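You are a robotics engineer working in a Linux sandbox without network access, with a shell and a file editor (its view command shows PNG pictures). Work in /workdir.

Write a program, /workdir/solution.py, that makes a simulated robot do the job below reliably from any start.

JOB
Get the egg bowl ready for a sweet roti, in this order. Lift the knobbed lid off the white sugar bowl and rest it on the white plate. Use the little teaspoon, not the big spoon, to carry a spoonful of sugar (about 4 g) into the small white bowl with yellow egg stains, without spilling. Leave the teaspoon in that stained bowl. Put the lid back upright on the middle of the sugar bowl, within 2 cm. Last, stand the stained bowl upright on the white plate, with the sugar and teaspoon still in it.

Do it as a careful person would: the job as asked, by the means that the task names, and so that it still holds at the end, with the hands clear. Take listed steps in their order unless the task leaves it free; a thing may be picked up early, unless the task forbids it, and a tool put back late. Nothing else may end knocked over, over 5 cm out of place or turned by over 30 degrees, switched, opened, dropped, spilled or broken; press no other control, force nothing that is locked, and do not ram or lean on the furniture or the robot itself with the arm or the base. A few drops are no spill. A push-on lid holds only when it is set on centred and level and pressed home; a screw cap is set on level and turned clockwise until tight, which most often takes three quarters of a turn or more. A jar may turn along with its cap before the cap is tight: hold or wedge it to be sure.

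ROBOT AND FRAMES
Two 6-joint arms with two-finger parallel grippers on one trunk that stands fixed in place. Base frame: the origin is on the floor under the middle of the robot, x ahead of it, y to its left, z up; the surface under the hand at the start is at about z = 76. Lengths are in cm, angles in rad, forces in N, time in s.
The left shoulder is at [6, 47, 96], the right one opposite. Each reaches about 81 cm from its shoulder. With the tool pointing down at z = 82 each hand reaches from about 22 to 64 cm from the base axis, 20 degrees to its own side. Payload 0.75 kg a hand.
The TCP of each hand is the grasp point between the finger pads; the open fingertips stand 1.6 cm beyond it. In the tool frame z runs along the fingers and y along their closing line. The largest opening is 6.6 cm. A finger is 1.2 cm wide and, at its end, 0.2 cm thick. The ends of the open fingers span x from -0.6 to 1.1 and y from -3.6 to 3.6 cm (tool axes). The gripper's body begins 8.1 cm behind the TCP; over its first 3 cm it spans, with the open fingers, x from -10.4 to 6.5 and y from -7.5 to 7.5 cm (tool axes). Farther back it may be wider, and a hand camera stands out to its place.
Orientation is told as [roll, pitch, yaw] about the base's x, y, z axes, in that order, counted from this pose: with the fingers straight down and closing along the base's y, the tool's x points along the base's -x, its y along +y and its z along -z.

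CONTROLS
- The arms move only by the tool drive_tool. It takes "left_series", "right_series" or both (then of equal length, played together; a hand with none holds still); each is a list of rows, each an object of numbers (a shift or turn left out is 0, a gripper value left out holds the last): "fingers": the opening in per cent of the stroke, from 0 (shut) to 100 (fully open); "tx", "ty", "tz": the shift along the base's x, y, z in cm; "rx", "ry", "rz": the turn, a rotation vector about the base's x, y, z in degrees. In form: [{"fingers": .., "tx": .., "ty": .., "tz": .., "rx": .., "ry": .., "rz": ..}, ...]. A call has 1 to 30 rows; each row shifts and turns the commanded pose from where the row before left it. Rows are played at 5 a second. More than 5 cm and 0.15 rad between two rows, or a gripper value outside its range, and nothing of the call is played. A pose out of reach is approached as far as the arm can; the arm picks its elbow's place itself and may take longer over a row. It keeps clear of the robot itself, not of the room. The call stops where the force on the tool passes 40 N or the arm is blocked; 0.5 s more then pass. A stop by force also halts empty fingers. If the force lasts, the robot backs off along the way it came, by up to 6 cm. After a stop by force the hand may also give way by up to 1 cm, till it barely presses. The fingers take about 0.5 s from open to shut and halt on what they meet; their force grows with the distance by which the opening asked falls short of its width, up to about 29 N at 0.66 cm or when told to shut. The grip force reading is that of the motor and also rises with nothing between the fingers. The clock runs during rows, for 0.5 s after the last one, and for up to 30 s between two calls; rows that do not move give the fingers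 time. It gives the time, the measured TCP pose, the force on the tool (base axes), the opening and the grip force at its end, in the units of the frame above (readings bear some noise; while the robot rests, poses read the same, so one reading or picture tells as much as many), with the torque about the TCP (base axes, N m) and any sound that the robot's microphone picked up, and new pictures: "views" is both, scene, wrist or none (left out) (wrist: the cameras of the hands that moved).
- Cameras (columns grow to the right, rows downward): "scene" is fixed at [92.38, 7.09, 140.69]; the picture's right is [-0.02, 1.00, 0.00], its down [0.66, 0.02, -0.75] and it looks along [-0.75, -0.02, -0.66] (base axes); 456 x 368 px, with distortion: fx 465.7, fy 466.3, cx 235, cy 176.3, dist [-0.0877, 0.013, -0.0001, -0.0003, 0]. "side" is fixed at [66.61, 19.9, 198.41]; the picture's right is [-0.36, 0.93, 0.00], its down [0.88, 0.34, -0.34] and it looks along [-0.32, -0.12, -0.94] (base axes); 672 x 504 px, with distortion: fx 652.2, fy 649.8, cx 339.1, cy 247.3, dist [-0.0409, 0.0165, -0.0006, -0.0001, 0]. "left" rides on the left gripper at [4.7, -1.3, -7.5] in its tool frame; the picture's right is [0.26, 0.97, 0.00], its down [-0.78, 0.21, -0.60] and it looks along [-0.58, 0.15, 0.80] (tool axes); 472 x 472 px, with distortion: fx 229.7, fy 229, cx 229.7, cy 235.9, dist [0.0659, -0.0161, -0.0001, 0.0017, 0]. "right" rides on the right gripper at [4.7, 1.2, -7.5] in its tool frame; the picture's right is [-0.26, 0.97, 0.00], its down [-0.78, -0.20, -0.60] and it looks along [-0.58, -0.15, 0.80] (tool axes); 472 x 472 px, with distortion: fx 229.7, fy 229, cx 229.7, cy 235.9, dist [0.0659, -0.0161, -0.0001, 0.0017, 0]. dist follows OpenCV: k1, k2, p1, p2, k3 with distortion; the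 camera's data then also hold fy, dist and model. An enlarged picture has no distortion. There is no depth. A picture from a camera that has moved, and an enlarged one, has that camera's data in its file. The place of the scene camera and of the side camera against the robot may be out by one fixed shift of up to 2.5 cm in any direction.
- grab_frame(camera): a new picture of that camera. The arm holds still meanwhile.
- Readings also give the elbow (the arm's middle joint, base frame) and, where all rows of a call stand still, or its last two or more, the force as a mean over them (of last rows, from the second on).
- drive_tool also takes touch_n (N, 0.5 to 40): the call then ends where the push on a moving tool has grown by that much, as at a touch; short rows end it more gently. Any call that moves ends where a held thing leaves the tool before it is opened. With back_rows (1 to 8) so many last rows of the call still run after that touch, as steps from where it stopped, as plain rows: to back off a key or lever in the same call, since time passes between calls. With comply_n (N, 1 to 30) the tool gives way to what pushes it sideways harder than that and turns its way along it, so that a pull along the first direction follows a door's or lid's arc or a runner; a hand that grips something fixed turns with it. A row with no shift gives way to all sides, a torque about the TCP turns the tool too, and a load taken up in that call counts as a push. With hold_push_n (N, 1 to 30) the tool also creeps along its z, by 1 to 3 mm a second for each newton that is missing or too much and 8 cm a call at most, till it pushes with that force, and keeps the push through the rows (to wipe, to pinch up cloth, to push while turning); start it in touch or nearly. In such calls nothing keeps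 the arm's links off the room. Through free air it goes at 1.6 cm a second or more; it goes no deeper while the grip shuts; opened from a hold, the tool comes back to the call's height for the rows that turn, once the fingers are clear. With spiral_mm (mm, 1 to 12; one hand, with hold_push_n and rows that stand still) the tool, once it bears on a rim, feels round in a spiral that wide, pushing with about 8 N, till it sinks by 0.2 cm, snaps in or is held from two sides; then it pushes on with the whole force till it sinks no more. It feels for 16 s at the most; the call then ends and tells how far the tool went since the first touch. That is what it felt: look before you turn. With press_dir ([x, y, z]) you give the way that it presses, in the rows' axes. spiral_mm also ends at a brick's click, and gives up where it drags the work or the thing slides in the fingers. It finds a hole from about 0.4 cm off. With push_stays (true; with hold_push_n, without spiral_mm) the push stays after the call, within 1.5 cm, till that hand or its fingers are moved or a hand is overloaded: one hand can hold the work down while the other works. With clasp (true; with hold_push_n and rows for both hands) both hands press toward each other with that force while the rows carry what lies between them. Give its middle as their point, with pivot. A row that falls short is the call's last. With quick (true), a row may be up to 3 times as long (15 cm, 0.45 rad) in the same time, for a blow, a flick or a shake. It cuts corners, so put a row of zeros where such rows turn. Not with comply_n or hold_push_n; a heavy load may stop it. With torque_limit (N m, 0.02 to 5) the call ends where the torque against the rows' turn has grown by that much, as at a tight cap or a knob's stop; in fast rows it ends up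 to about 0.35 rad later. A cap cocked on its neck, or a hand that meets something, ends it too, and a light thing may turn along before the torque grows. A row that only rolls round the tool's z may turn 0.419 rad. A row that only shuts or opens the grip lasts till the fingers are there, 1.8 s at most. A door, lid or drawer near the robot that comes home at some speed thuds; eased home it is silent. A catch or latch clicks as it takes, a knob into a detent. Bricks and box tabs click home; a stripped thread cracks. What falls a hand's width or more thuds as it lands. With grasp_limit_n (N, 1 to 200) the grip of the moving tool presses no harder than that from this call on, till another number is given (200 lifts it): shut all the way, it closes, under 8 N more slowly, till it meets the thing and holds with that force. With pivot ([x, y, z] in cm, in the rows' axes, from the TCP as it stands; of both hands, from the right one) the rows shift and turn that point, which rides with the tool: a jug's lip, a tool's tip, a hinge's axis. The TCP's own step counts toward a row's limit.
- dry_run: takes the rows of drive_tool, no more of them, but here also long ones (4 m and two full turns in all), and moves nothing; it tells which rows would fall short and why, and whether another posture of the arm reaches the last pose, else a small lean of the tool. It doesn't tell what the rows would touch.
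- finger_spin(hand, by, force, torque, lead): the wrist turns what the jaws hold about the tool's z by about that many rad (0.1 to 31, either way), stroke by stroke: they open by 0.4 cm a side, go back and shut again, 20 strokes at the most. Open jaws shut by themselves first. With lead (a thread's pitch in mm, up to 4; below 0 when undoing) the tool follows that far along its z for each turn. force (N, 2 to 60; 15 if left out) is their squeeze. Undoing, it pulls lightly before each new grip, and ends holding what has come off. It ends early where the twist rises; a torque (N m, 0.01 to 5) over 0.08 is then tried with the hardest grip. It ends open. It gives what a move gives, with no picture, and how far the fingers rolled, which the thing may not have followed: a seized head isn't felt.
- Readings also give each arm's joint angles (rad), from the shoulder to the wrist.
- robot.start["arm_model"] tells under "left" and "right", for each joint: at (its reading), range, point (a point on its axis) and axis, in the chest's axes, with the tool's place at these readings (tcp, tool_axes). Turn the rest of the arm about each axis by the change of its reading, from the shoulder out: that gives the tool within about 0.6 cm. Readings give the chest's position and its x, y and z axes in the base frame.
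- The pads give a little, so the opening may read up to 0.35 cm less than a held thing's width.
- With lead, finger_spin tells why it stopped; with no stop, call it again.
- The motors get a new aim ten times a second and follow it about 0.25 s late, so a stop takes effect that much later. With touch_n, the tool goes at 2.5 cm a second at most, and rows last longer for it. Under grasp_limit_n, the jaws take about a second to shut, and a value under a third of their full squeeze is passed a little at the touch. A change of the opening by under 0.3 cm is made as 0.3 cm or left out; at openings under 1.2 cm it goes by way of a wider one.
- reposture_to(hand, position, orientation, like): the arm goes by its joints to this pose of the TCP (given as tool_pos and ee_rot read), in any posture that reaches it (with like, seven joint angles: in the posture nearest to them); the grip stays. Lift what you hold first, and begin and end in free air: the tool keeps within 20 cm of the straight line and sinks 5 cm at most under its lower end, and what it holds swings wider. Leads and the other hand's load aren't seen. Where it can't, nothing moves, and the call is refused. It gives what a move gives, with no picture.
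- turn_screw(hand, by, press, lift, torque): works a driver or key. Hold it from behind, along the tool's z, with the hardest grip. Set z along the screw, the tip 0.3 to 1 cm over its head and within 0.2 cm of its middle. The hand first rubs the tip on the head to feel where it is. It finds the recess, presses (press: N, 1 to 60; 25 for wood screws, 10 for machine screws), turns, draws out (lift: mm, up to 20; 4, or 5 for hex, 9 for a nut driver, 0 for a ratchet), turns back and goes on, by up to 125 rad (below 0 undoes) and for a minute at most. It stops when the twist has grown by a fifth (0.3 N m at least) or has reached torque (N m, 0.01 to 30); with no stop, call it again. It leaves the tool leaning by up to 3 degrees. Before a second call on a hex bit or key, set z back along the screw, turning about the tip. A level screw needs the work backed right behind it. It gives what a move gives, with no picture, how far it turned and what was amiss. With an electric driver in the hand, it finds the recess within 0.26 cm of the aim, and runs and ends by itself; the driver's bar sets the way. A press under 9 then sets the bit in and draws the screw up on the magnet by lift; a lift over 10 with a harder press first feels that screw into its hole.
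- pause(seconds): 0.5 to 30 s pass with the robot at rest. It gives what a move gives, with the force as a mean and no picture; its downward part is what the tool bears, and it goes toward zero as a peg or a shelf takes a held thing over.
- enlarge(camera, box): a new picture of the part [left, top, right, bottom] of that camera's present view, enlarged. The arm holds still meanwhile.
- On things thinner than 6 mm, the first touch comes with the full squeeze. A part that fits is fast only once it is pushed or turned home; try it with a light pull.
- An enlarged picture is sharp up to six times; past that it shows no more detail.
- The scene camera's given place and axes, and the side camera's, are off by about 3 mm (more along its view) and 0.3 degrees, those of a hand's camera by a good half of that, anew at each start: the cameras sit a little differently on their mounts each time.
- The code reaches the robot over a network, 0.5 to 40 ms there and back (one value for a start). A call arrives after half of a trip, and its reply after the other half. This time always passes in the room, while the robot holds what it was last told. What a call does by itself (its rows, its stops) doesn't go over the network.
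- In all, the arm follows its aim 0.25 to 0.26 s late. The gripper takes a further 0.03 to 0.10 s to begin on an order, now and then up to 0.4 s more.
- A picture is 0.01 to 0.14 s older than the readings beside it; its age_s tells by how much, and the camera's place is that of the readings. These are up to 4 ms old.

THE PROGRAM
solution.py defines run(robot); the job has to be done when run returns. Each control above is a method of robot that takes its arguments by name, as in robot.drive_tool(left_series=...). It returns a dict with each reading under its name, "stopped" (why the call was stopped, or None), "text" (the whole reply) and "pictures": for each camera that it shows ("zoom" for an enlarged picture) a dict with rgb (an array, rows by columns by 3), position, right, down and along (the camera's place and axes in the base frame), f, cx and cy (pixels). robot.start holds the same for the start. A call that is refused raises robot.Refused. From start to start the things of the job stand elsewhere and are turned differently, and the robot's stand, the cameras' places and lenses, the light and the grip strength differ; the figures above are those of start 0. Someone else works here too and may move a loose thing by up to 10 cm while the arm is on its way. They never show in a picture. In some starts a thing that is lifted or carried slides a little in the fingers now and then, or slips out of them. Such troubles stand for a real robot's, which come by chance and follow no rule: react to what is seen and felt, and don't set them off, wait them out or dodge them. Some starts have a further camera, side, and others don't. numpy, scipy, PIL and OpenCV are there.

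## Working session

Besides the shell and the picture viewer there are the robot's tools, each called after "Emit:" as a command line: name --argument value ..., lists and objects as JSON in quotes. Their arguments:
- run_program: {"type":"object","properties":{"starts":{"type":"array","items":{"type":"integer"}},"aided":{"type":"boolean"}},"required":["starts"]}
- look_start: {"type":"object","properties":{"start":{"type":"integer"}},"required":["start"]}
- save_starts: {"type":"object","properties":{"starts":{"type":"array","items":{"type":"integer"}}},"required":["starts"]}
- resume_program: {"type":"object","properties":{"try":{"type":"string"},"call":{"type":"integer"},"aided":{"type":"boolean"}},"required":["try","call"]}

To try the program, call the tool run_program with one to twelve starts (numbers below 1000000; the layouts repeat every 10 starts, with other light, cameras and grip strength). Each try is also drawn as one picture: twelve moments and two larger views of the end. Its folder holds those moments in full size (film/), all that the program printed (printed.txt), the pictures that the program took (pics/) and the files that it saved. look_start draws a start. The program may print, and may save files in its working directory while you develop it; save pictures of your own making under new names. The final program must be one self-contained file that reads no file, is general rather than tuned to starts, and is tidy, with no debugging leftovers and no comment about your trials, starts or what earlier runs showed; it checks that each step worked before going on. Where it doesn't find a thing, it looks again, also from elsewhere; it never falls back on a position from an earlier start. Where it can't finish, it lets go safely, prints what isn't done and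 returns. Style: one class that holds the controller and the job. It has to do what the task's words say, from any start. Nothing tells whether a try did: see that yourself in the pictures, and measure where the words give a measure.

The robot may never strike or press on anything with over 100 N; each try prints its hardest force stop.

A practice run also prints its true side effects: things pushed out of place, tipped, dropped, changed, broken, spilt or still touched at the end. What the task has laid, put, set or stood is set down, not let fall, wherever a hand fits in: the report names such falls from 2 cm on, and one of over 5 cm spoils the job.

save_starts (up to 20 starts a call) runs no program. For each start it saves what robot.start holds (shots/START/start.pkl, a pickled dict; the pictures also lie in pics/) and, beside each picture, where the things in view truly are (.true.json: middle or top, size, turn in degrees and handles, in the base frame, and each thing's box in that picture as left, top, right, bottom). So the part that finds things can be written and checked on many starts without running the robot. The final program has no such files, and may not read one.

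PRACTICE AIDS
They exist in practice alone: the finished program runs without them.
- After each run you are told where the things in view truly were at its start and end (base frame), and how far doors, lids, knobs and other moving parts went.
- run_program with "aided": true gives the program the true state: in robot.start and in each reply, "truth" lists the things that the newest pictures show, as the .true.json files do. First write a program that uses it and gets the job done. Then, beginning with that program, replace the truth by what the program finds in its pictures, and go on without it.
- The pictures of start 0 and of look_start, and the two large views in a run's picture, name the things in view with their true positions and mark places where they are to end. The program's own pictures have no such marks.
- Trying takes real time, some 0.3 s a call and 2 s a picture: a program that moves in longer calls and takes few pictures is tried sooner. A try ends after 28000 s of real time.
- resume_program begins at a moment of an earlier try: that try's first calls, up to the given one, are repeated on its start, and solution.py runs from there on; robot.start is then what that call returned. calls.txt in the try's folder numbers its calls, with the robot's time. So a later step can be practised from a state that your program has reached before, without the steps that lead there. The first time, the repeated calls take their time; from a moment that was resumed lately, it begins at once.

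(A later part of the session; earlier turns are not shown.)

```bash
cd /workdir && sed -n 420,960p core.py
```

```text
                way = np.where(moves, np.sign(ahead - resting), way)
                resting = np.where(moves, ahead, resting)
                commands.append(self.command_for(hand, point, way))
            self.play(hand, commands)

    def go(self, hand, keys, speed=3.0, within=None, free=True):
        """Follow joint angles. In free air the miss teaches the arm's bias, and is trimmed to `within` cm."""
        arm, goal = self.arms[hand], keys[-1]
        for attempt in range(5):
            self.follow(hand, keys, speed)
            if free:
                miss = np.clip(self.joints(hand) - goal, -.012, .012)
                arm.bias = np.clip(arm.bias + (.4 if attempt else .2) * miss, -BIAS_LIMIT, BIAS_LIMIT)
            a, b = self.tool(hand), self.forward(hand, goal)
            if within is None or max(np.linalg.norm(a[:3, 3] - b[:3, 3]),
                                     8 * np.linalg.norm(rotation_between(a, b))) < within:
                return
            keys, speed = [goal], .5

    def grip(self, hand, opening, rows=3):
        self.now = self.robot.drive_tool(**{hand + "_series": [{"fingers": min(100 * opening / 6.6, 100)}] * rows})
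        return self.now[hand + "_gripper_width"]

    # ------------------------------------------------------------------ estimate

    def forget(self, name, spread):
        slot = SLOTS[name]
        self.mean[slot] = 0
        self.cov[slot, :] = self.cov[:, slot] = 0
        self.cov[slot, slot] = np.diag(np.square(spread) + 1e-8)

    def put(self, name, pose, spread, holder=None):
        """Believe a thing to be at a pose, give or take `spread` in its own axes, riding with its holder."""
        local = inverse(self.frame(holder)) @ pose
        self.things[name] = SimpleNamespace(holder=holder, pose=local)
        self.forget(name, spread)

    def loosen(self, name, spread, about=None):
        """Allow for a thing having moved by `spread`, given in the axes of the pose `about`."""
        local = np.eye(4) if about is None else inverse(self.frame(name)) @ about
        axes = local[:3, :3]
        ways = np.block([[axes, np.cross(local[:3, 3], axes.T).T], [np.zeros((3, 3)), axes]]) * spread
        self.cov[SLOTS[name], SLOTS[name]] += ways @ ways.T

    def frame(self, name, reading=None, state=None):
        """The pose of a hand or a thing."""
        state = self.mean if state is None else state
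        if name is None:
            return np.eye(4)
        if name in HANDS:
            return self.tool(name, reading, state)
        thing = self.things[name]
        return self.frame(thing.holder, reading, state) @ thing.pose @ nudge(state[SLOTS[name]])

    def where(self, name, point=(0, 0, 0)):
        return apply(self.frame(name), point)

    def foot(self, name):
        return self.where(name, (0, 0, FOOT[name]))

    def slots(self, name):
        """The entries of the state that the pose of a camera, hand or thing depends on."""
        if name is None:
            return set()
        own = set(range(SLOTS[name].start, SLOTS[name].stop))
        if name in HANDS:
            return own | self.slots(name + " play")
        return own | (self.slots(self.things[name].holder) if name in self.things else set())

    def view(self, camera, picture):
        placed = np.eye(4)
        u, _, v = np.linalg.svd(np.c_[picture["right"], picture["down"], picture["along"]])
        placed[:3, :3], placed[:3, 3] = u @ v, picture["position"]
        image = np.asarray(picture["rgb"], np.float32)
        view = SimpleNamespace(
            camera=camera, reading=self.now, image=image, smooth=cv2.GaussianBlur(image, (0, 0), 1.0),
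            placed=inverse(self.read_pose(camera)) @ placed if camera in HANDS else placed,
            focal=np.array([picture["f"], picture.get("fy", picture["f"])]),
            centre=np.array([picture["cx"], picture["cy"]]), dist=np.array(picture.get("dist", np.zeros(5))),
            clear=np.zeros(image.shape[:2], np.float32))
        view.clear[3:-3, 3:-3] = 1
        if camera in HANDS:
            self.mask_fingers(view)
            self.loosen_play(camera)
        view.edges = edge_field(image, 1.0)
        view.wide_edges = edge_field(image, 1.8) * view.clear[..., None]
        return view

    def mask_fingers(self, view):
        half = view.reading[view.camera + "_gripper_width"] / 2
        for side in (-1, 1):
            corners = [(x, side * (half + y), z) for z, xs, ys in (
                (1.65, (-.35, .95), (-.05, .5)), (-3, (-1.5, 2.2), (-.05, 2.4)), (-5.8, (-2, 2.9), (-.05, 4.5)))
                for x in xs for y in ys]
            pixels = project(view, apply(inverse(view.placed), corners))
            cv2.fillConvexPoly(view.clear, cv2.convexHull(np.round(pixels).astype(np.int32)), 0)

    def loosen_play(self, hand):
        """What was learnt about the joints' play holds only near the posture in which it was seen."""
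        arm, slot, joints = self.arms[hand], SLOTS[hand + " play"], self.read_joints(hand)
        keep = 0.0 if arm.seen_at is None else .97 * np.exp(-np.linalg.norm(joints - arm.seen_at) / 1.5)
        arm.seen_at = joints
        self.mean[slot] *= keep
        self.cov[slot, :] *= keep
        self.cov[:, slot] *= keep
        self.cov[slot, slot] += np.diag((1 - keep ** 2) * JOINT_PLAY ** 2)

    def eye(self, view, state=None):
        state = self.mean if state is None else state
        if view.camera in HANDS:
            return self.tool(view.camera, view.reading, state) @ view.placed
        error = state[SLOTS[view.camera]]
        return shift(*error[:3]) @ view.placed @ turn(*error[3:])

    def pixels(self, view, points):
        return project(view, apply(inverse(self.eye(view)), points))

    def unhidden(self, points, eye, poses):
        """Which points none of the round things at these poses hides from the eye."""
        rays = points[:, None] + unit(eye - points)[:, None] * np.linspace(.3, 4.4, 60)[:, None] ** 2
        keep = np.ones(len(points), bool)
        for name in poses.keys() & self.shapes.keys():
            keep &= ~inside(self.shapes[name], apply(inverse(poses[name]), rays)).any(1)
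        return keep

    def contour(self, name, eye, poses):
        """Points and normals, in its own frame, of what the eye sees of a thing's outline."""
        own = apply(inverse(poses[name]), eye)
        points, normals = spoon_outline(own) if name == "spoon" else round_outline(self.shapes[name], own)
        keep = self.unhidden(apply(poses[name], points), eye, poses)
        return points[keep], normals[keep]

    def outline(self, view, names, state):
        """The unhidden outlines of things in a view, and how they move with the state."""
        eye = self.eye(view, state)
        poses = {name: self.frame(name, view.reading, state) for name in self.things}
        parts = []
        for index, name in enumerate(names):
            seen = inverse(eye) @ poses[name]
            points, normals = self.contour(name, eye[:3, 3], poses)
            ahead = apply(seen, points)[:, 2] > 2
            points, normals = points[ahead], normals[ahead]
            moves = np.zeros((len(points), 3, len(state)))
            for i in self.slots(name) | self.slots(view.camera):
                tried = state.copy()
                tried[i] += 1e-4
                moved = inverse(self.eye(view, tried)) @ self.frame(name, view.reading, tried)
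                moves[:, :, i] = apply((moved - seen) / 1e-4, points)
            parts.append((apply(seen, points), normals @ seen[:3, :3].T, moves, np.full(len(points), index)))
        points, normals, moves, owner = (np.concatenate(part) for part in zip(*parts))
        pixels = project(view, points)
        lens = np.stack([(project(view, points + 1e-3 * axis) - pixels) / 1e-3 for axis in np.eye(3)], -1)
        across = unit(np.einsum("nij,nj->ni", lens, normals))
        return SimpleNamespace(points=points, moves=moves, owner=owner, pixels=pixels, across=across,
                               slope=np.einsum("ni,nij,njk->nk", across, lens, moves),
                               white=np.array([name != "spoon" for name in names])[owner])

    def find_edges(self, view, line, reach):
        """For each outline point: the way to the best edge across it, that edge's worth, and whether it is in sight."""
        steps = np.arange(-reach - .5, reach + .51, .5)
        comb = line.pixels[:, None] + line.across[:, None] * steps[:, None]
        along = (line.across[:, ::-1] * [1, -1])[:, None]
        colours = sum(sample(view.smooth, comb + k * along) for k in (-1.5, 0, 1.5)) / 3
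        rise = np.linalg.norm(colours[:, 2:] - colours[:, :-2], axis=2)
        agree = (sample(view.edges, comb[:, 1:-1]) * doubled(line.across)[:, None]).sum(2)
        peak = (rise[:, 1:-1] >= rise[:, 2:]) & (rise[:, 1:-1] > rise[:, :-2])
        worth = peak * np.clip(agree[:, 1:-1] / .6, 0, 1) * (sample(view.clear, comb[:, 2:-2]) > .99)
        best = (worth * rise[:, 1:-1] ** .3 * np.exp(-.5 * (steps[2:-2] / reach) ** 2)).argmax(1)
        rows = np.arange(len(best))
        a, b, c = (rise[rows, best + k] for k in range(3))
        gap = steps[best + 2] + .5 * np.clip(.5 * (a - c) / (a - 2 * b + c - 1e-6), -1, 1)
        dark = sample(view.smooth, line.pixels - 2.5 * line.across).max(1) < 70
        sight = (sample(view.clear, line.pixels) > .99) & ~(dark & line.white)
        return gap, worth[rows, best] * sight, sight

    def guesses(self, view, names, root):
        """A few states, out of all that are likely, at which the outlines lie best on the picture's edges."""
        line = self.outline(view, names, self.mean)
        size = np.array(view.clear.shape[::-1])
        near = np.nonzero((np.abs(line.pixels - size / 2) < size / 2 + 40).all(1))[0]
        if len(near) < 12:
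            return []
        random = np.random.default_rng(0)
        near = random.permutation(near)[:160]
        _, sway, axes = np.linalg.svd(line.slope[near] @ root / np.sqrt(len(near)), full_matrices=False)
        count = int((sway > .5).sum())
        if sway[0] < 1:
            return [self.mean]
        sway, axes = sway[:count], root @ axes[:count].T
        moves = (line.moves[near] @ axes).reshape(-1, count).astype(np.float32)
        wanted = doubled(line.across[near])
        tries = random.normal(size=(int(np.clip(60 * np.prod(np.maximum(sway / 1.5, 1)), 400, 8000)), count)) * 1.2
        for step in (4, 3, 2, 1.4, 1, .7):
            points = line.points[near] + (tries.astype(np.float32) @ moves.T).reshape(len(tries), -1, 3)
            score = (sample(view.wide_edges, project(view, points)) * wanted).sum((1, 2)) - .5 * (tries ** 2).sum(1)
            leaders = []
            for i in np.argsort(-score)[:600]:
                if len(leaders) < 12 and all(np.linalg.norm((tries[i] - k) * sway) > max(step, 2.5) for k in leaders):
                    leaders.append(tries[i])
            noise = random.normal(size=(len(leaders) * 60, count)) * np.minimum(.6, step / sway / np.sqrt(count / 2))
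            tries = np.vstack([leaders, np.repeat(leaders, 60, 0) + noise])
        return [self.mean + axes @ leader for leader in leaders[:3]]

    def refine(self, view, names, state, root):
        """Draw the outlines onto the picture's edges, starting from a state."""
        z = np.linalg.solve(root, state - self.mean)
        for reach in (4, 3, 2):
            line = self.outline(view, names, self.mean + root @ z)
            gap, worth, sight = self.find_edges(view, line, reach)
            slope, begin = line.slope @ root, z
            for _ in range(4):
                miss = gap - slope @ (z - begin)
                weight = worth / (1 + (miss / (.3 * reach)) ** 2) / 2.0 ** 2
                sure = slope.T @ (slope * weight[:, None]) + np.eye(len(z))
                z = z + np.linalg.solve(sure, slope.T @ (weight * miss) - z)
        hit = worth * np.exp(-.5 * ((gap - slope @ (z - begin)) / 1.0) ** 2)
        total = np.bincount(line.owner, minlength=len(names))
        seen = np.bincount(line.owner, sight, len(names))
        hits = np.bincount(line.owner, hit, len(names))
        return SimpleNamespace(state=self.mean + root @ z, cov=root @ np.linalg.solve(sure, root.T),
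                               score=hit.sum() - .3 * sight.sum() - z @ z, strain=float(np.sqrt(z @ z)),
                               sight=dict(zip(names, seen / np.maximum(total, 1))), points=dict(zip(names, seen)),
                               match=dict(zip(names, hits / np.maximum(seen, 1))))

    def root(self):
        return np.linalg.cholesky(self.cov + 1e-10 * np.eye(len(self.mean)))

    def fit(self, view, names):
        """The best agreement of the estimate with a picture; None if the things are out of its view."""
        root = self.root()
        fits = [self.refine(view, names, state, root) for state in self.guesses(view, names, root)]
        return max(fits, key=lambda fit: fit.score, default=None)

    def accept(self, fit):
        self.mean, self.cov = fit.state, (fit.cov + fit.cov.T) / 2

    def picture(self, camera):
        return self.view(camera, self.robot.grab_frame(camera=camera)["pictures"][camera])

    def close_up(self, whole, point, radius):
        """An enlarged picture of a fixed camera round a point; None if the point is out of its view."""
        seen = apply(inverse(self.eye(whole)), point)
        middle, half = project(whole, seen), radius * whole.focal[0] / max(seen[2], 1)
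        size = np.array(whole.clear.shape[::-1])
        if not ((middle > 0) & (middle < size)).all():
            return None
        box = np.r_[np.maximum(middle - half, 0), np.minimum(middle + half, size)].astype(int).tolist()
        return self.view(whole.camera, self.robot.enlarge(camera=whole.camera, box=box)["pictures"]["zoom"])

    # ------------------------------------------------------------------ search

    def riders(self, name):
        """A thing and what rests on it."""
        return [name] + [other for other, thing in self.things.items() if thing.holder == name]

    def edge_rating(self, view, name, base):
        """Rates places by how well a thing's outline lies on edges there."""
        poses = {name: base, **{part: base @ self.things[part].pose
                                for part in self.riders(name)[1:] if part in self.shapes}}

        def rate(eye, swept):
            eye = apply(base, (0, 0, 100)) if name == "spoon" else eye
            lines = [(poses[part], *self.contour(part, eye, poses)) for part in poses]
            points = np.vstack([apply(pose, points) for pose, points, _ in lines])
            along = np.cross(np.vstack([normals @ pose[:3, :3].T for pose, _, normals in lines]), unit(points - eye))
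            some = slice(None, None, len(points) // 50 + 1)
            pixels = swept(points[some])
            tangents = unit(swept(points[some] + .1 * along[some])[0] - pixels[0])
            return -np.einsum("oypk,ypk->oy", sample(view.wide_edges, pixels), doubled(tangents)) / pixels.shape[2]
< truncated lines 270-278 >
...ge in (
            np.abs(fine - coarse) / (.06 * ground + 4), np.minimum(np.abs(grey - ground) / (.2 * ground + 12), 1)))
        neutral = np.clip(2 - np.ptp(view.smooth, axis=2) / (.2 * view.smooth.max(2) + 8), 0, 1) * view.clear
        for name in self.things.keys() & self.shapes.keys():
            seen = apply(inverse(self.eye(view)) @ self.frame(name, view.reading), self.surfaces[name][::5] * 1.04)
            if seen[:, 2].min() > 2:
                cv2.fillConvexPoly(neutral, cv2.convexHull(np.round(project(view, seen)).astype(np.int32)), 0)
        steel = (.7 * glint + .3 * contrast) * neutral
        bare = (1 - .4 * (glint + contrast)) * neutral * np.clip(view.smooth.max(2) / 20 - 3, 0, 1)

        def rate(_, swept):
            handle, bowl = (sample(steel, swept(apply(base, part))).mean(2) for part in (SPOON_SPINE, SPOON_HOLLOW))
            left, right, ends = (sample(bare, swept(apply(base, part))) for part in SPOON_SURROUND)
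            sides = np.minimum(left.mean(2), right.mean(2))
            return ((handle + bowl + np.minimum(handle, bowl)) / 3 + .6 * sides + .25 * ends.mean(2) - .85
                    + .4 * np.minimum(sides / .65, 1) - .4)
        return rate

    def scan(self, view, name, base, middle, reach):
        """The places within `reach` of a middle that suit a thing posed there as `base`, the best first."""
        eye = self.eye(view)
        back, size = inverse(eye), np.array(view.clear.shape[::-1])
        yaws = np.arange(0, 2 * np.pi, np.pi / 36) if name == "spoon" else [0.0]
        turns = np.array([turn(z=yaw)[:3, :3].T for yaw in yaws])
        steps = np.linspace(-2, 2, 15)[1:] - 1 / 7
        offsets = np.stack(np.meshgrid(steps, steps), -1).reshape(-1, 2).astype(np.float32)
        cells = np.arange(-4 * np.ceil(reach / 4 - .5), reach + 2, 4)
        lying_spoon = name == "spoon" and base[2, 2] > .99
        rate = self.steel_rating(view, base, middle) if lying_spoon else self.edge_rating(view, name, base)

        def swept(cell, points):
            """The pixels of points under every offset and yaw round a cell."""
            pixels, *beside = (project(view, apply(back, points @ turns + cell + way)) for way in (0, *np.eye(3)[:2]))
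            return pixels.astype(np.float32) + np.tensordot(offsets, (beside - pixels).astype(np.float32), 1)

        found = []
        for cell in (middle + [x, y, 0] for x in cells for y in cells if np.hypot(x, y) < reach + 2):
            centre = apply(back, cell)
            if centre[2] > 3 and (np.abs(project(view, centre) - size / 2) < .6 * size).all():
                score = rate(eye[:3, 3] - cell, partial(swept, cell))
                best, yaw = np.unravel_index(score.argmax(), score.shape)
                found.append((score[best, yaw], shift(*cell + [*offsets[best], 0]) @ turn(z=yaws[yaw]) @ base))
        places = []
        for score, pose in sorted(found, key=lambda item: -item[0]):
            if all(np.abs(pose - other).max() > .8 for _, other in places):
                places.append((score, pose))
        return places

    def colouring(self, view, name):
        """The share of a round thing's visible surface that has its colour: yellow inside the bowl, else white."""
        eye, poses = self.eye(view)[:3, 3], {other: self.frame(other, view.reading) for other in self.things}
        points = self.surfaces[name][::3]
        if name == "bowl":
            points = points[(points[:, 2] < 5) & inside(self.shapes[name], points - [0, 0, .2])]
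        elif name == "pot":
            points = points[~inside(self.shapes[name], points * [1.04, 1.04, 1])]
        points = apply(poses[name], points)
        pixels = self.pixels(view, points[self.unhidden(points, eye, poses)])
        colours = sample(view.smooth, pixels[sample(view.clear, pixels) > .99]) if len(pixels) else []
        if len(colours) < 10:
            return 0.0
        red, green, blue = colours.T
        tint = np.ptp(colours, axis=1) / (colours.max(1) + 1)
        if name == "bowl":
            return float(np.mean((tint > .2) & (green > blue) & (red > .9 * green)))
        return float(np.mean((tint < .22) & (colours.max(1) > 70)))

    def observe(self, view):
        """Correct the estimate by a picture. Returns the things that it shows where they are believed to be.

        Those that it should show plainly, and does not, are noted as the view's `missing`.
        """
        for hand, grip in self.grips.items():
            self.loosen(grip.name, SLIDE, self.tool(hand))
        names, view.missing = list(self.things), set()
        while names:
            fit = self.fit(view, names)
            if fit is None:
                break
            astray = [name for name in names if fit.points[name] > 10 and fit.match[name] < .28]
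            if not astray:
                seen = {name for name in names if fit.points[name] > 15 and fit.match[name] > SURE[name]}
                if seen:
                    self.accept(fit)
                if view.camera in HANDS and any(self.things[name].holder not in HANDS for name in seen):
                    self.arms[view.camera].sighted = True
                return seen
            view.missing |= {name for name in astray if fit.points[name] > 35}
            names = [name for name in names if name not in astray]
        return set()

    def hideouts(self, name, anywhere):
        """Where a thing may be: (its pose there, round which point, how far off, how unsure, on what)."""
        flat, askew = [.4, .4, .01, 0, 0, .05 * (name == "spoon")], [.4, .4, .3, .08, .08, .05 * (name == "spoon")]
        base = shift(z=-FOOT[name])
        if anywhere:
            return [(base, WORK_MIDDLE, 40, flat, None)]
        last = upright(self.frame(name))
        base = turn(z=bearing(last[:, 0])) @ base
        places = [(base, np.r_[last[:2, 3], TABLE], 16, flat, None)]
        if name in ("lid", "bowl"):
            places.append((shift(z=SEAT["plate"]) @ base, self.where("plate"), 2, flat, "plate"))
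            places.append((shift(z=1.3) @ base, self.where("plate"), 6, askew, "plate"))
        if name == "lid":
            places.append((np.eye(4), self.where("pot"), 1, askew, "pot"))
        if name == "spoon":
            places += [(spoon_pose((0, 0, 0), 0, *lean), self.where(vessel), 1, askew, vessel)
                       for vessel, lean in (("bowl", (2, 1.4, 33)), ("pot", (2.2, 2.5, 39)))]
        return places

    def try_out(self, view, name, pose, spread, holder=None):
        """Suppose a thing to be near a pose. Returns the share of its outline that then lies on edges, and the fit."""
        self.put(name, pose, spread, holder)
        fit = self.fit(view, [part for part in self.riders(name) if part == name or part in self.shapes])
        if fit is None or fit.sight[name] < .4 or fit.points[name] < 30:
            return 0.0, fit
        return sum(fit.match[part] * fit.points[part] for part in fit.match) / sum(fit.points.values()), fit

    def find(self, view, name, anywhere=False):
        """Search a picture for a thing and take up its new place. Returns whether it was found."""
        things, mean, cov = dict(self.things), self.mean.copy(), self.cov.copy()
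        hideouts, found = self.hideouts(name, anywhere), []
        if name == "pot" and "lid" not in self.things:
            self.put("lid", np.eye(4), [.08, .08, .02, .005, .005, 0])
            self.things["lid"].holder = "pot"
        for base, middle, reach, spread, holder in hideouts:
            for score, place in self.scan(view, name, base, middle, reach)[:2 if holder else 4]:
                match, fit = self.try_out(view, name, place, spread, holder)
                if match > FOUND[name]:
                    prior, self.mean = self.mean, fit.state
                    pose, coloured = self.frame(name), name == "spoon" or self.colouring(view, name) > .6
                    self.mean = prior
                    if coloured and (name != "spoon" or holder or self.is_teaspoon(view, place, score, match)):
                        found.append((match * fit.sight[name] ** .3, fit.state, pose, spread, holder))
        if not found:
            self.things, self.mean, self.cov = things, mean, cov
            return False
        _, state, pose, spread, holder = max(found, key=lambda item: item[0])
        prior, self.mean = self.mean, state
        self.put(name, pose, np.maximum(spread, [.5, .5, 0, 0, 0, 0] if holder else [4, 4, 0, 0, 0, 0]), holder)
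        state, self.mean = self.mean, prior
        self.mean[SLOTS[name]] = 0
        self.accept(self.refine(view, [name], state, self.root()))
        return True

    def is_teaspoon(self, view, place, score, match):
        """Whether a candidate on the table is seen large, is clearly a spoon, and is not rather the big spoon."""
        if score + match < .95 or view.focal[0] < 5 * np.linalg.norm((self.eye(view) - place)[:3, 3]):
            return False
        return all(self.try_out(view, "spoon", big, [.6, .4, .01, 0, 0, .05])[0] < match + .03
                   for _, big in self.scan(view, "spoon", BIG_SPOON, place[:3, 3], 3)[:2])

    def lookout(self, hand, point, distance=30):
        """Joint angles from which a hand's camera looks at a point, as steeply as the arm's reach allows."""
        ray = np.array([4.7, 0, -7.5]) + distance * np.array([-.26, 0, .965])
        for tilt in np.radians([0, 10, 20, 30, 40, 50]):
            joints = self.solve(hand, self.aim(hand, ray, point, tilt))
            if self.room(hand, joints) > .3:
                return joints
        return None

    def close_ups(self, point, radius=15):
        for whole in self.fixed:
            view = self.close_up(whole, point, radius)
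            if view:
                yield view

    def views_of(self, points, hands=HANDS):
        """Pictures of places from wherever they can be had: the fixed cameras, then the free hands."""
        for point in points:
            yield from self.close_ups(point, 17)
        for point in points if len(points) > 1 else points[0] + np.array([(0, 0, 0), (-3, 10, 0), (-3, -10, 0)]):
            for hand in sorted(hands, key=lambda hand: np.linalg.norm(point - self.arms[hand].shoulder)):
                joints = self.lookout(hand, point)
                if hand not in self.grips and joints is not None and self.make_way(hand, joints):
                    self.travel(hand, joints)
                    yield self.picture(hand)

    def confirm(self, name, views):
        """Go through pictures until one shows a thing, in its place or elsewhere. Returns whether one did."""
        for view in views:
            if name in self.observe(view):
                return True
            if name in self.held():
                self.loosen(name, 4 * SLIDE, self.tool(self.things[name].holder))
                if name in self.observe(view):
                    return True
            elif self.find(view, name):
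                return True
        return False

    def search(self, name):
        """Look for a thing all over the work area."""
        wide = [] if name == "spoon" else self.close_ups(WORK_MIDDLE, 36)
        for view in chain(wide, self.views_of(WORK_TILES)):
            self.observe(view)
            if self.find(view, name, anywhere=True):
                return
        raise Setback("the %s was not found" % LABELS[name])

    def locate(self, name):
        """Make sure where a thing is."""
        if name not in self.things or not self.confirm(name, self.views_of([self.foot(name)])):
            self.search(name)
        if self.things[name].holder is None:
            feet = [(-6.2, 0, 0), (4.6, 0, 0)] if name == "spoon" else [(0, 0, 0)]
            self.table_points += [self.where(name, foot)[:2] for foot in feet]

    def review(self, view, *needed):
        """Take in a picture, and look closer at what it misses. Returns the things that turn out to have been moved."""
        seen, moved = self.observe(view), []
        missing = view.missing - self.held()
        for name in [name for name in self.things if name in missing or name in needed and name not in seen]:
            before = self.foot(name)
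            found = self.confirm(name, chain(self.close_ups(before, 17), [view]))
            if np.linalg.norm(self.foot(name) - before) > 1 or (not found and name in missing and name in needed):
                moved.append(name)
        return moved

    def watch(self, hand, *needed):
        """Look with a hand's camera; nothing may have been moved since the way was planned."""
        for name in self.review(self.picture(hand), *needed):
            raise Setback("the %s is not where it was" % LABELS[name])

    def sight_in(self, hand):
        """Let a hand's camera see known things from well above, which tells where the hand truly is."""
        names = sorted(self.things, key=lambda name: np.linalg.norm(self.where(name) - self.arms[hand].shoulder))
        for name, distance in product(names, (30, 25)):
            joints = self.lookout(hand, self.foot(name), distance)
            if not self.arms[hand].sighted and joints is not None and self.make_way(hand, joints):
                self.travel(hand, joints)
                self.observe(self.picture(hand))
        if not self.arms[hand].sighted:
            raise Setback("the %s hand's camera shows nothing known" % hand)

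    # ------------------------------------------------------------------ planning

    def held(self):
        return {grip.name for grip in self.grips.values()}

    def cloud(self, without=()):
        """Points on the things and on the robot's own deck."""
        return np.vstack([DECK_EDGE, *(apply(self.frame(name), self.surfaces[name])
                                       for name in self.things if name not in without)])

    def clearance(self, hand, keys, opening, touching=()):
        """The least gap round the gripper along joint angles; its fingers may come near the things it is touching."""
        others, everything = self.cloud({*touching, *self.held()}), self.cloud(self.held())
        boxes = [(GRIPPER_BODY, everything)] + [
            ((x0, x1, opening / 2 + y, z0, z1), others) for x0, x1, y, z0, z1 in FINGER_BOXES]
        least = 5.0
        for joints in keys:
            pose = self.forward(hand, joints)
            for (x0, x1, y, z0, z1), points in boxes:
                low, high = np.array([x0, -y, z0]), np.array([x1, y, z1])
                local = apply(inverse(pose), points)
                least = min(least, np.maximum(low - local, local - high).max(1).min())
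                if z1 < -2 or not touching:
                    least = min(least, apply(pose, list(product(*zip(low, high))))[:, 2].min() - TABLE)
        return least

    def load_gap(self, name, poses):
        """The least gap between a thing at these poses and the other things."""
        tree = cKDTree(self.cloud(self.riders(name)))
```

```bash
cd /workdir && sed -n 960,1489p core.py
```

```text
        tree = cKDTree(self.cloud(self.riders(name)))
        return min(tree.query(apply(pose, self.surfaces[name][::2]), distance_upper_bound=3)[0].min() for pose in poses)

    def ease(self, hand, keys, opening, touching):
        """How comfortable joint angles are, by reach and by clearance; below zero if they will not do."""
        if keys is None or min(self.room(hand, joints) for joints in keys) < .02:
            return -1.0
        gap = self.clearance(hand, keys, opening, touching)
        return -1.0 if gap < .3 else min(.45, *(self.room(hand, joints) for joints in keys)) + .15 * min(gap, 1.5)

    def lid_grasp(self, hand, tilt):
        return self.aim(hand, (.27, 0, .55), self.where("lid", (0, 0, 8.8)), tilt)

    def rim_grasp(self, hand, tilt, spin, swing):
        heading = self.heading(hand, self.where("bowl")) + swing
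        wall = self.where("bowl") + apply(turn(z=heading), (-5.42, 0, 4.55))
        return tool_pose(wall, heading, tilt, spin) @ shift(-.27, 0, -1.0)

    def handle_grasp(self, along, tilt, spin=0.0):
        """The fingers on the edges of the spoon's handle, as deep as the table lets them go."""
        height = np.interp(along, SPOON[:, 0], SPOON[:, 2])
        pose = tool_pose((along, 0, height), 0, tilt, spin) @ shift(-.27, 0, -1.2)
        lowest = apply(pose, [(.8, 0, 1.55), (-.23, 0, 1.55)])[:, 2].min()
        return self.frame("spoon") @ pose @ shift(z=lowest / np.cos(tilt))

    def approach(self, grasp):
        """Poses on the way to a grasp."""
        return [shift(z=8) @ grasp @ shift(z=-3), grasp @ shift(z=-4), grasp @ shift(z=-1.5), grasp]

    def level(self, hand, held, spin, point, target, pitch=0.0):
        """The outward pose that brings a point of a held thing to a target, the thing level or pitched by so much."""
        up = turn(z=-spin)[:3, :3] @ held[:3, :3] @ [-np.sin(pitch), 0, np.cos(pitch)]
        twist = up[0] * up[1] / (up[0] ** 2 + .02)
        tilt = np.arctan2(-up[0] * np.hypot(1, twist), -up[2])
        return self.aim(hand, apply(held, point), target, tilt, spin + np.arctan(twist))

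    def in_hand(self, hand):
        return inverse(self.tool(hand)) @ self.frame(self.grips[hand].name)

    def standing(self, hand, name, held, spin, foot):
        return self.level(hand, held, spin, (0, 0, FOOT[name]), foot)

    def seat(self, support):
        """The point on which a thing is to stand: on another thing, or as given on the table."""
        return self.where(support, (0, 0, SEAT[support])) if isinstance(support, str) else support

    def plan_move(self, name, support):
        """The easiest way for one hand to take the lid or the bowl and stand it on a support, if there is one."""
        if name == "lid":
            options = [(hand, partial(self.lid_grasp, hand, tilt), 0.0, .1 * tilt)
                       for hand, tilt in product(HANDS, np.radians(np.arange(22, 65, 6)))]
        else:
            options = [(hand, partial(self.rim_grasp, hand, tilt, spin, swing), spin,
                        1.5 * tilt + .2 * abs(swing) + .03 * (spin * MIRROR[hand][0] > 0))
                       for hand, tilt, spin, swing in product(HANDS, np.radians([18, 25, 32]), (np.pi / 2, -np.pi / 2),
                                                              (0, .6, -.6))]
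        best = None
        for hand, grasp, spin, cost in options:
            held = inverse(grasp()) @ self.frame(name)
            down = self.joint_path(hand, [self.standing(hand, name, held, spin, self.seat(support))])
            pick = self.joint_path(hand, self.approach(grasp()))
            ease = self.ease(hand, down and pick and pick + down, OPENING[name], (name, *self.supports(name, support)))
            if ease > 0 and (best is None or ease - cost > best[0]):
                best = ease - cost, hand, grasp, spin
        return best and best[1:]

    def supports(self, name, support):
        return [other for other in (self.things[name].holder, support) if isinstance(other, str)]

    def free_spots(self, name, radius):
        """Points of the table, between those on which things were seen, that are well clear of other things."""
        hull = cv2.convexHull(np.array(self.table_points, np.float32))
        tree = cKDTree(self.cloud(self.riders(name))[:, :2])
        spots = [np.array([x, y, TABLE]) for x, y in product(np.arange(24, 62, 1.5), np.arange(-36, 40, 1.5))
                 if cv2.pointPolygonTest(hull, (x, y), True) > -.5]
        return [spot for spot in spots if tree.query(spot[:2])[0] > radius]

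    def plan_relay(self, name):
        """A spot on the table that both hands reach well, and a way to bring a thing there."""
        spots = sorted(self.free_spots(name, {"lid": 5, "bowl": 7}[name]), key=lambda spot: max(
            np.linalg.norm(spot - arm.shoulder) for arm in self.arms.values()))
        for spot in spots[:12]:
            plan = self.plan_move(name, spot)
            if plan:
                return plan, spot
        raise Setback("the %s is out of reach" % LABELS[name])

    # ------------------------------------------------------------------ handling

    def raised(self, hand, joints, height):
        """The same posture with the shoulder lifted until the TCP is about this high."""
        point = self.forward(hand, joints)[:3, 3]
        angle = max(height - point[2], 0) / np.linalg.norm((point - self.arms[hand].shoulder)[:2])
        return joints + angle * np.array([0, -1, 0, 0, np.cos(joints[3]), 0])

    def travel(self, hand, goal, within=None):
        """Go to joint angles over the top of everything."""
        start = self.joints(hand)
        far = np.linalg.norm((self.forward(hand, goal) - self.tool(hand))[:2, 3]) > 5
        need = min(2.5, self.clearance(hand, [start, goal], 6.6) - .2)
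        for height in TABLE + np.array([0, 14, 18, 23, 29])[int(far):]:
            keys = between([start, self.raised(hand, start, height), self.raised(hand, goal, height), goal], .08)
            poses = hand in self.grips and [self.forward(hand, joints) @ self.in_hand(hand) for joints in keys]
            if self.clearance(hand, keys, 6.6) > need and (not poses or self.load_gap(self.grips[hand].name, poses) > 1.5):
                break
        self.go(hand, keys[1:], 4.0, within)

    def slide(self, hand, pose, speed=1.5, within=None, free=True):
        """Go straight to a pose near by."""
        start = self.tool(hand)
        count = int(max(np.linalg.norm((pose - start)[:3, 3]) / 1.5, np.linalg.norm(rotation_between(start, pose)) / .1))
        poses = [blend(start, pose, part) for part in np.linspace(0, 1, count + 2)[1:]]
        self.go(hand, self.keys(hand, poses), speed, within, free)

    def park(self, hand):
        goal = self.solve(hand, self.outward(hand, np.array([25, -38 * MIRROR[hand][0], 102]), 0))
        if np.abs(goal - self.joints(hand)).max() > .15:
            self.travel(hand, goal)

    def make_way(self, hand, joints=None):
        """Park the other hand if it is free. Returns whether this hand can then go to these joint angles."""
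        other = HANDS[hand == "left"]
        if other not in self.grips:
            self.park(other)
        return joints is None or np.linalg.norm((self.forward(hand, joints) - self.tool(other))[:3, 3]) > 22

    def pick(self, hand, name, grasp, spin=0.0):
        """Close in on a thing, looking at each stage, and take it."""
        self.make_way(hand)
        self.sight_in(hand)
        keys = self.joint_path(hand, self.approach(grasp()))
        if keys is None:
            raise Setback("the %s is out of reach" % LABELS[name])
        self.travel(hand, keys[0])
        self.watch(hand, name)
        self.grip(hand, OPENING[name])
        for stage, within in ((1, .35), (2, .18)):
            self.slide(hand, self.approach(grasp())[stage], 2.0, within)
            self.watch(hand, name)
        if name == "spoon":
            self.slide(hand, shift(z=-.2) @ grasp(), .6, free=False)
        else:
            self.slide(hand, grasp(), .8, .18)
        tool, pose = self.tool(hand), self.frame(name)
        width = self.grip(hand, 0)
        if not WIDTHS[name][0] < width < WIDTHS[name][1]:
            self.let_go(hand, OPENING[name])
            raise Setback("the fingers missed the %s" % LABELS[name])
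        aside = (inverse(tool) @ grasp())[1, 3]
        self.put(name, self.tool(hand) @ shift(y=-aside) @ inverse(tool) @ pose, np.zeros(6), hand)
        self.loosen(name, [.15, .1, .15, .04, .04, .02], self.tool(hand))
        self.grips[hand] = SimpleNamespace(name=name, spin=spin, width=width, for_scooping=False)

    def holds(self, hand):
        return self.now[hand + "_gripper_width"] > .4 * self.grips[hand].width

    def check_grip(self, hand):
        if not self.holds(hand):
            raise Setback("the %s slipped out" % LABELS[self.grips[hand].name])

    def let_go(self, hand, opening):
        """Open the fingers, draw them back, and open them fully well above."""
        self.grip(hand, opening)
        self.slide(hand, self.tool(hand) @ shift(z=-3.5), free=False)
        self.go(hand, [self.raised(hand, self.joints(hand), self.tool(hand)[2, 3] + 7)])
        self.grip(hand, 6.6, 1)

    def release(self, hand, pose, spread, holder):
        """Let go of a thing that then lies at about this pose."""
        grip = self.grips.pop(hand)
        self.put(grip.name, pose, spread, holder)
        self.let_go(hand, grip.width + 1.3)

    def convey(self, hand, pose_at, goal, hover):
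        """Carry a held thing, as low as is safe, to hover over a goal; pose_at gives the hand's pose for its foot."""
        name, held = self.grips[hand].name, self.in_hand(hand)
        start = self.foot(name)
        for rise in (1.5, 2.5, 4, 6, 8, 11):
            top = max(start[2], goal[2]) + rise
            up, across = between([start, [*start[:2], top]], 1.5), between([[*start[:2], top], [*goal[:2], top]], 1.5)
            across = np.linspace(across[0], across[-1], max(len(across), 14))
            down = between([across[-1], goal + [0, 0, hover]], 1.5)
            poses = [pose_at(point, part) for point, part in zip(across, np.linspace(0, 1, len(across)))]
            keys = self.joint_path(hand, [pose_at(point, 0) for point in up[1:]] + poses
                              + [pose_at(point, 1) for point in down], self.joints(hand))
            if keys and self.load_gap(name, [pose @ held for pose in poses]) > 1.2 and self.clearance(
                    hand, keys[len(up) - 1:-len(down)], 1) > 1:
                self.go(hand, keys, 2.2)
                self.check_grip(hand)
                return
        raise Setback("there is no clear way for the %s" % LABELS[name])

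    def set_down(self, hand, support):
        """Carry the held lid or bowl to a support, lower it until it stands, and let go."""
        name, holder = self.grips[hand].name, support if isinstance(support, str) else None

        def pose_at(point, _=0):
            return self.standing(hand, name, self.in_hand(hand), self.grips[hand].spin, point)

        self.convey(hand, pose_at, self.seat(support), 2.5)
        for height in (2.5, 1):
            self.go(hand, self.keys(hand, [pose_at(self.seat(support) + [0, 0, height])]), 1.2, .2)
            self.watch(hand, *filter(None, [holder]))
        self.check_grip(hand)
        self.go(hand, self.keys(hand, [pose_at(self.seat(support) + [0, 0, .9])]), .8, .15)
        self.go(hand, self.keys(hand, [pose_at(self.seat(support) - [0, 0, .25])]), .5, free=False)
        pose = upright(self.frame(name))
        pose[2, 3] = self.seat(support)[2] - FOOT[name]
        self.release(hand, pose, [.3, .3, .1, .04, .04, 0] if holder == "pot" else [.4, .4, .05, .01, .01, 0], holder)

    def keys(self, hand, poses):
        keys = self.joint_path(hand, poses, self.joints(hand))
        if keys is None:
            raise Setback("the %s arm does not reach" % hand)
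        return keys

    def stands_on(self, name, support):
        pose = self.frame(name)
        off = np.linalg.norm(apply(pose, (0, 0, FOOT[name])) - self.seat(support))
        return off < {"pot": .7, "plate": 2.2}[support] and pose[2, 2] > np.cos(np.radians(7))

    def move(self, name, support):
        """Stand the lid or the bowl on a support, by way of the table where no one hand reaches both."""
        for _ in range(4):
            hand, goal = self.things[name].holder, support
            self.locate(support)
            if hand not in HANDS:
                self.locate(name)
                if self.stands_on(name, support):
                    return
                plan = self.plan_move(name, support)
                if plan is None:
                    plan, goal = self.plan_relay(name)
                hand = plan[0]
                self.pick(hand, name, *plan[1:])
            self.set_down(hand, goal)
            self.observe(self.picture(hand))
        raise Setback("the %s does not stand right" % LABELS[name])

    # ------------------------------------------------------------------ the spoon

    def scoop_poses(self, held, path):
        pot = self.where("pot")
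        out = turn(z=self.heading("right", pot))
        return [self.level("right", held, 0, SPOON_TIP, pot + apply(out, (ahead, 0, height)), np.radians(pitch))
                for ahead, height, pitch in path]

    def scoop_path(self, held):
        """The steepest way into the sugar that the arm reaches, and how much flatter than the best it is."""
        for flatter in (0, .25, .5, .75, 1):
            path = SCOOP_STEEP + flatter * (SCOOP_FLAT - SCOOP_STEEP)
            keys = self.joint_path("right", self.scoop_poses(held, [SCOOP_HOVER, *path]))
            if keys and min(self.room("right", joints) for joints in keys) > .1:
                return path, flatter
        return None, 2

    def plan_scoop_grasp(self):
        """The easiest grasp that holds the spoon for scooping as it lies, if there is one."""
        best = None
        for tilt in np.radians([42, 48]):
            grasp = partial(self.handle_grasp, -2.8, tilt)
            keys = self.joint_path("right", self.approach(grasp()))
            ease = self.ease("right", keys, OPENING["spoon"], self.riders(self.things["spoon"].holder or "spoon"))
            if ease > .2:
                ease -= tilt + self.scoop_path(inverse(grasp()) @ self.frame("spoon"))[1]
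                best = max(best or (ease, grasp), (ease, grasp), key=lambda option: option[0])

    def plan_staging(self):
        """A free place on the table where the spoon would lie well for the scooping grasp."""
        spots, thing, state = self.free_spots("spoon", 2.5), self.things["spoon"], self.mean[SLOTS["spoon"]].copy()
        tree, start = cKDTree(np.array(spots)), self.where("spoon")
        places = sorted(((np.linalg.norm(spot - start) + 4 * abs(swing), shift(*spot) @ turn(z=self.heading("right", spot) + swing))
                         for spot, swing in product(spots, (.25, .6, .9, -.25, -.6))), key=lambda place: place[0])
        try:
            self.mean[SLOTS["spoon"]] = 0
            for _, pose in places:
                if tree.query(apply(pose, [(-6, 0, 0), (-3, 0, 0), (3, 0, 0), (5.5, 0, 0)]))[0].max() < 1.1:
                    self.things["spoon"] = SimpleNamespace(holder=None, pose=pose)
                    if self.plan_scoop_grasp():
                        return pose
        finally:
            self.things["spoon"], self.mean[SLOTS["spoon"]] = thing, state
        raise Setback("there is no room to turn the teaspoon round")

    def turn_spoon(self):
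        """Take the spoon by its middle and lay it down so that it points away from the right shoulder."""
        goal, start = self.plan_staging(), self.frame("spoon")
        angle = wrap(bearing(goal[:, 0]) - bearing(start[:, 0]))
        best = None
        for hand, tilt, spin, swing in product(HANDS, (0, .3, -.3), (0, np.pi), (angle, angle - 2 * np.pi * np.sign(angle))):
            grasp = partial(self.handle_grasp, -.6, tilt, spin)
            local = inverse(start) @ grasp()
            turning = [shift(*start[:3, 3] + part * (goal - start)[:3, 3] + [0, 0, 3])
                       @ turn(z=bearing(start[:, 0]) + part * swing) @ local for part in np.linspace(0, 1, 14)]
            keys = self.joint_path(hand, self.approach(grasp()) + turning + [goal @ local])
            ease = self.ease(hand, keys and keys[:4] + keys[-1:], OPENING["spoon"], ["spoon"])
            if ease > 0 and (best is None or ease - .2 * abs(tilt) - .02 * abs(swing) > best[0]):
                best = ease - .2 * abs(tilt) - .02 * abs(swing), hand, grasp, spin, swing
        if best is None:
            raise Setback("the teaspoon is out of reach")
        _, hand, grasp, spin, swing = best
        self.pick(hand, "spoon", grasp, spin)
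        first = bearing(self.frame("spoon")[:, 0])

        def pose_at(point, part):
            return shift(*point) @ turn(z=first + part * swing) @ inverse(self.in_hand(hand))

        self.convey(hand, pose_at, goal[:3, 3], 1.2)
        self.observe(self.picture(hand))
        self.slide(hand, pose_at(goal[:3, 3] + [0, 0, .8], 1), 1.0, .2)
        self.slide(hand, pose_at(goal[:3, 3] - [0, 0, .1], 1), .5, free=False)
        pose = upright(self.frame("spoon"))
        pose[2, 3] = TABLE
        self.release(hand, pose, [.4, .3, .01, 0, 0, .05], None)

    def take_spoon(self):
        for _ in range(3):
            self.locate("spoon")
            grasp = self.plan_scoop_grasp()
            if grasp:
                self.pick("right", "spoon", grasp)
                self.grips["right"].for_scooping = True
                self.slide("right", shift(z=4) @ self.tool("right"))
                self.check_grip("right")
                return
            self.turn_spoon()
        raise Setback("the teaspoon does not lie well")

    def follow_scoop(self, path, speed, within=None, free=True):
        poses = self.scoop_poses(self.in_hand("right"), between(np.array(path) / [1, 1, 8], .5) * [1, 1, 8])
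        self.go("right", self.keys("right", poses), speed, within, free)
        self.check_grip("right")

    def look_at_spoon(self, vessel):
        """Make sure of the held spoon and of a vessel under it. Returns the close-ups that show the spoon."""
        before = self.foot(vessel)
        self.observe(self.picture("right"))
        views = list(self.close_ups(self.where("spoon", (4, 0, -2))))
        seen = [self.observe(view) for view in views]
        if not any("spoon" in names for names in seen) and not self.confirm(
                "spoon", chain(views, self.views_of([self.where("spoon", (4, 0, 0))], ["left"]))):
            raise Setback("the teaspoon is not seen in the fingers")
        if not any(vessel in names for names in seen):
            self.locate(vessel)
        if np.linalg.norm(self.foot(vessel) - before) > 1:
            raise Setback("the %s is not where it was" % LABELS[vessel])
        return [view for view, names in zip(views, seen) if "spoon" in names]

    def scoop(self):
        self.locate("pot")
        self.travel("right", self.keys("right", self.scoop_poses(self.in_hand("right"), [(0, 14, 20)]))[0])
        self.watch("right", "pot")
        self.follow_scoop([SCOOP_HOVER], 2.0, .3)
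        self.look_at_spoon("pot")
        path = self.scoop_path(self.in_hand("right"))[0]
        if path is None:
            raise Setback("the sugar bowl is out of reach")
        self.follow_scoop([SCOOP_HOVER, *path[:2]], 1.5, .2)
        self.follow_scoop([*path[1:], *SCOOP_OUT], 1.2, free=False)
        self.sugar = "spoon"
        self.look_at_spoon("pot")

    def plan_pour(self):
        """Joint angles that tip the spoon out over the bowl's middle, and that then lay it in the bowl."""
        held, bowl, best = self.in_hand("right"), self.where("bowl"), None
        heading = self.heading("right", bowl)
        for swing, lead, roll in product((.7, .35, 1.1, -.35, -.7, -1.1), (2, .8), (15, 35, 55)):
            side = -np.sign(swing)
            tipping = [spoon_pose(bowl, heading + swing * part ** lead, 2.3 - .6 * part, 3 + 5.8 * (1 - part) ** 2,
                                  40 * part, 78 * side * part ** lead) for part in np.linspace(.1, 1, 10)]
            laying = [spoon_pose(bowl, heading + swing, .7, height, 44, side * roll) for height in (2.4, 1.3)]
            keys = self.joint_path("right", [pose @ inverse(held) for pose in tipping + laying], self.joints("right"))
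            ease = self.ease("right", keys and keys[2::3], 1, ["bowl"])
            if ease > 0:
                ease += .1 * self.room_left_by(laying[-1]) - .002 * roll + .02 * lead
                if best is None or ease > best[0]:
                    best = ease, keys[:10], (heading + swing, side * roll)
        if best is None:
            raise Setback("the egg bowl is out of reach")
        return best[1:]

    def room_left_by(self, pose):
        """How far the spoon's handle, so posed, would be from the left hand's ways to the pot and to the bowl."""
        shoulder, end = self.arms["left"].shoulder[:2], apply(pose, (-7, 0, 0))[:2]
        ways = np.vstack([self.where(name)[:2] + np.arange(first, 20)[:, None] * unit(shoulder - self.where(name)[:2])
                          for name, first in (("pot", 8), ("bowl", 4))])
        return min(np.linalg.norm(ways - end, axis=1).min(), 10) / 4

    def pour(self):
        """Carry the spoon level to the egg bowl, tip it out there, and lay it in."""
        self.locate("bowl")
        tip = self.where("spoon", SPOON_TIP)
        start, held = np.r_[tip[:2], TABLE + 9], self.in_hand("right")
        if tip[2] < start[2] - 1:
            self.slide("right", shift(*start - tip) @ self.tool("right"))
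            self.slide("right", self.level("right", held, 0, SPOON_TIP, start))
        goal = self.where("bowl") + apply(turn(z=self.heading("right", self.where("bowl"))), (2.3, 0, 9))
        poses = [self.level("right", held, 0, SPOON_TIP, point, -.05) for point in between([start, goal], 1.5)]
        self.go("right", self.keys("right", poses), 1.3)
        self.check_grip("right")
        self.look_at_spoon("bowl")
        keys, laying = self.plan_pour()
        self.sugar = "bowl"
        self.go("right", keys, 1.8)
        self.check_grip("right")
        self.lay_spoon(*laying)

    def lay_spoon(self, heading, roll):
        self.look_at_spoon("bowl")
        for height, speed, within in ((2.3, 2, .2), (1.3, .6, None)):
            pose = spoon_pose(self.where("bowl"), heading, .7, height, 44, roll)
            self.slide("right", pose @ inverse(self.in_hand("right")), speed, within, free=bool(within))
        self.release("right", spoon_pose(self.where("bowl"), heading, 1.4, 1.3, 37), [.8, .4, .3, .2, .06, .08], "bowl")

    def add_sugar(self):
        """Bring a spoonful of sugar into the egg bowl and leave the spoon there."""
        for _ in range(3):
            if "right" not in self.grips:
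                self.locate("spoon")
                if self.sugar != "pot" and self.things["spoon"].holder == "bowl":
                    return
                if self.sugar == "spoon":
                    self.sugar = "pot"
                self.take_spoon()
            if self.sugar == "pot":
                self.scoop()
            self.pour()
            self.observe(self.picture("right"))
        raise Setback("the teaspoon does not stay in the egg bowl")

    # ------------------------------------------------------------------ the job

    def survey(self):
        for hand in HANDS:
            self.park(hand)
        for name in ("bowl", "pot", "plate", "spoon"):
            self.locate(name)

    def look_round(self):
        for view in islice(self.close_ups(WORK_MIDDLE, 30), 1):
            self.review(view)

    def put_aside(self, hand):
        """Set a held thing down on the nearest free spot of the table."""
        name = self.grips[hand].name
        for spot in sorted(self.free_spots(name, 7), key=lambda spot: np.linalg.norm(spot - self.foot(name))):
            if self.joint_path(hand, [self.standing(hand, name, self.in_hand(hand), self.grips[hand].spin, spot)]):
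                return self.set_down(hand, spot)
        raise Setback("there is no room for the %s" % LABELS[name])

    def regroup(self):
        """Take stock after a setback: note what has slipped out and look for it, and get the free hands clear."""
        self.now = self.robot.pause(seconds=1)
        lost = [self.grips.pop(hand).name for hand in list(self.grips) if not self.holds(hand)]
        for name in lost:
            pose = upright(self.frame(name))
            pose[2, 3] = TABLE - FOOT[name]
            self.put(name, pose, [.5, .5, .01, 0, 0, .05])
        for hand in HANDS:
            if hand not in self.grips:
                if self.tool(hand)[2, 3] < TABLE + 13:
                    self.let_go(hand, max(self.now[hand + "_gripper_width"], 2))
                self.grip(hand, 6.6, 1)
                self.park(hand)
            elif self.grips[hand].name == "spoon" and not self.grips[hand].for_scooping:
                self.put_aside(hand)
        for name in lost:
            self.locate(name)

    def attempt(self, step):
        """Do a step, taking stock and trying again after a setback. Returns what stood in its way, if anything."""
        trouble = None
        for _ in range(6):
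            try:
                if trouble:
                    self.regroup()
                if self.things:
                    self.look_round()
                return step()
            except (Setback, self.robot.Refused) as setback:
                trouble = str(setback) or "a call was refused"
                print("Setback: %s." % trouble)
        return trouble

    def lower_and_open(self, hand):
        """Bring what a hand holds straight down until it touches, and let go."""
        drop = max(self.foot(self.grips[hand].name)[2] - TABLE, .5)
        self.arms[hand].command = None
        self.now = self.robot.drive_tool(touch_n=8, **{hand + "_series": [{"tz": -drop / 30}] * 30})
        self.let_go(hand, self.grips.pop(hand).width + 1.3)

    def clear_hands(self):
        for hand in HANDS:
            for way in (self.put_aside, self.lower_and_open):
                with suppress(Setback, self.robot.Refused):
                    if hand in self.grips:
                        way(hand)
            with suppress(Setback, self.robot.Refused):
                self.park(hand)

    def check_result(self):
        for hand in HANDS:
            self.park(hand)
        for name in self.things:
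            self.locate(name)
        self.move("lid", "pot")
        self.move("bowl", "plate")
        if self.things["spoon"].holder != "bowl":
            raise Setback("the teaspoon is not in the egg bowl")

    def run(self):
        steps = [("find the things", self.survey),
                 ("rest the lid on the plate", partial(self.move, "lid", "plate")),
                 ("carry a spoonful of sugar into the egg bowl and leave the teaspoon there", self.add_sugar),
                 ("put the lid back on the sugar bowl", partial(self.move, "lid", "pot")),
                 ("stand the egg bowl on the plate", partial(self.move, "bowl", "plate")),
                 ("make sure that everything is in its place", self.check_result)]
        for index, (_, step) in enumerate(steps):
            trouble = self.attempt(step)
            if trouble:
                print("Stopped because %s. Not done: %s." % (trouble, "; ".join(text for text, _ in steps[index:])))
                break
        else:
            print("Done.")
        self.clear_hands()


def run(robot):
    SweetRoti(robot).run()
```

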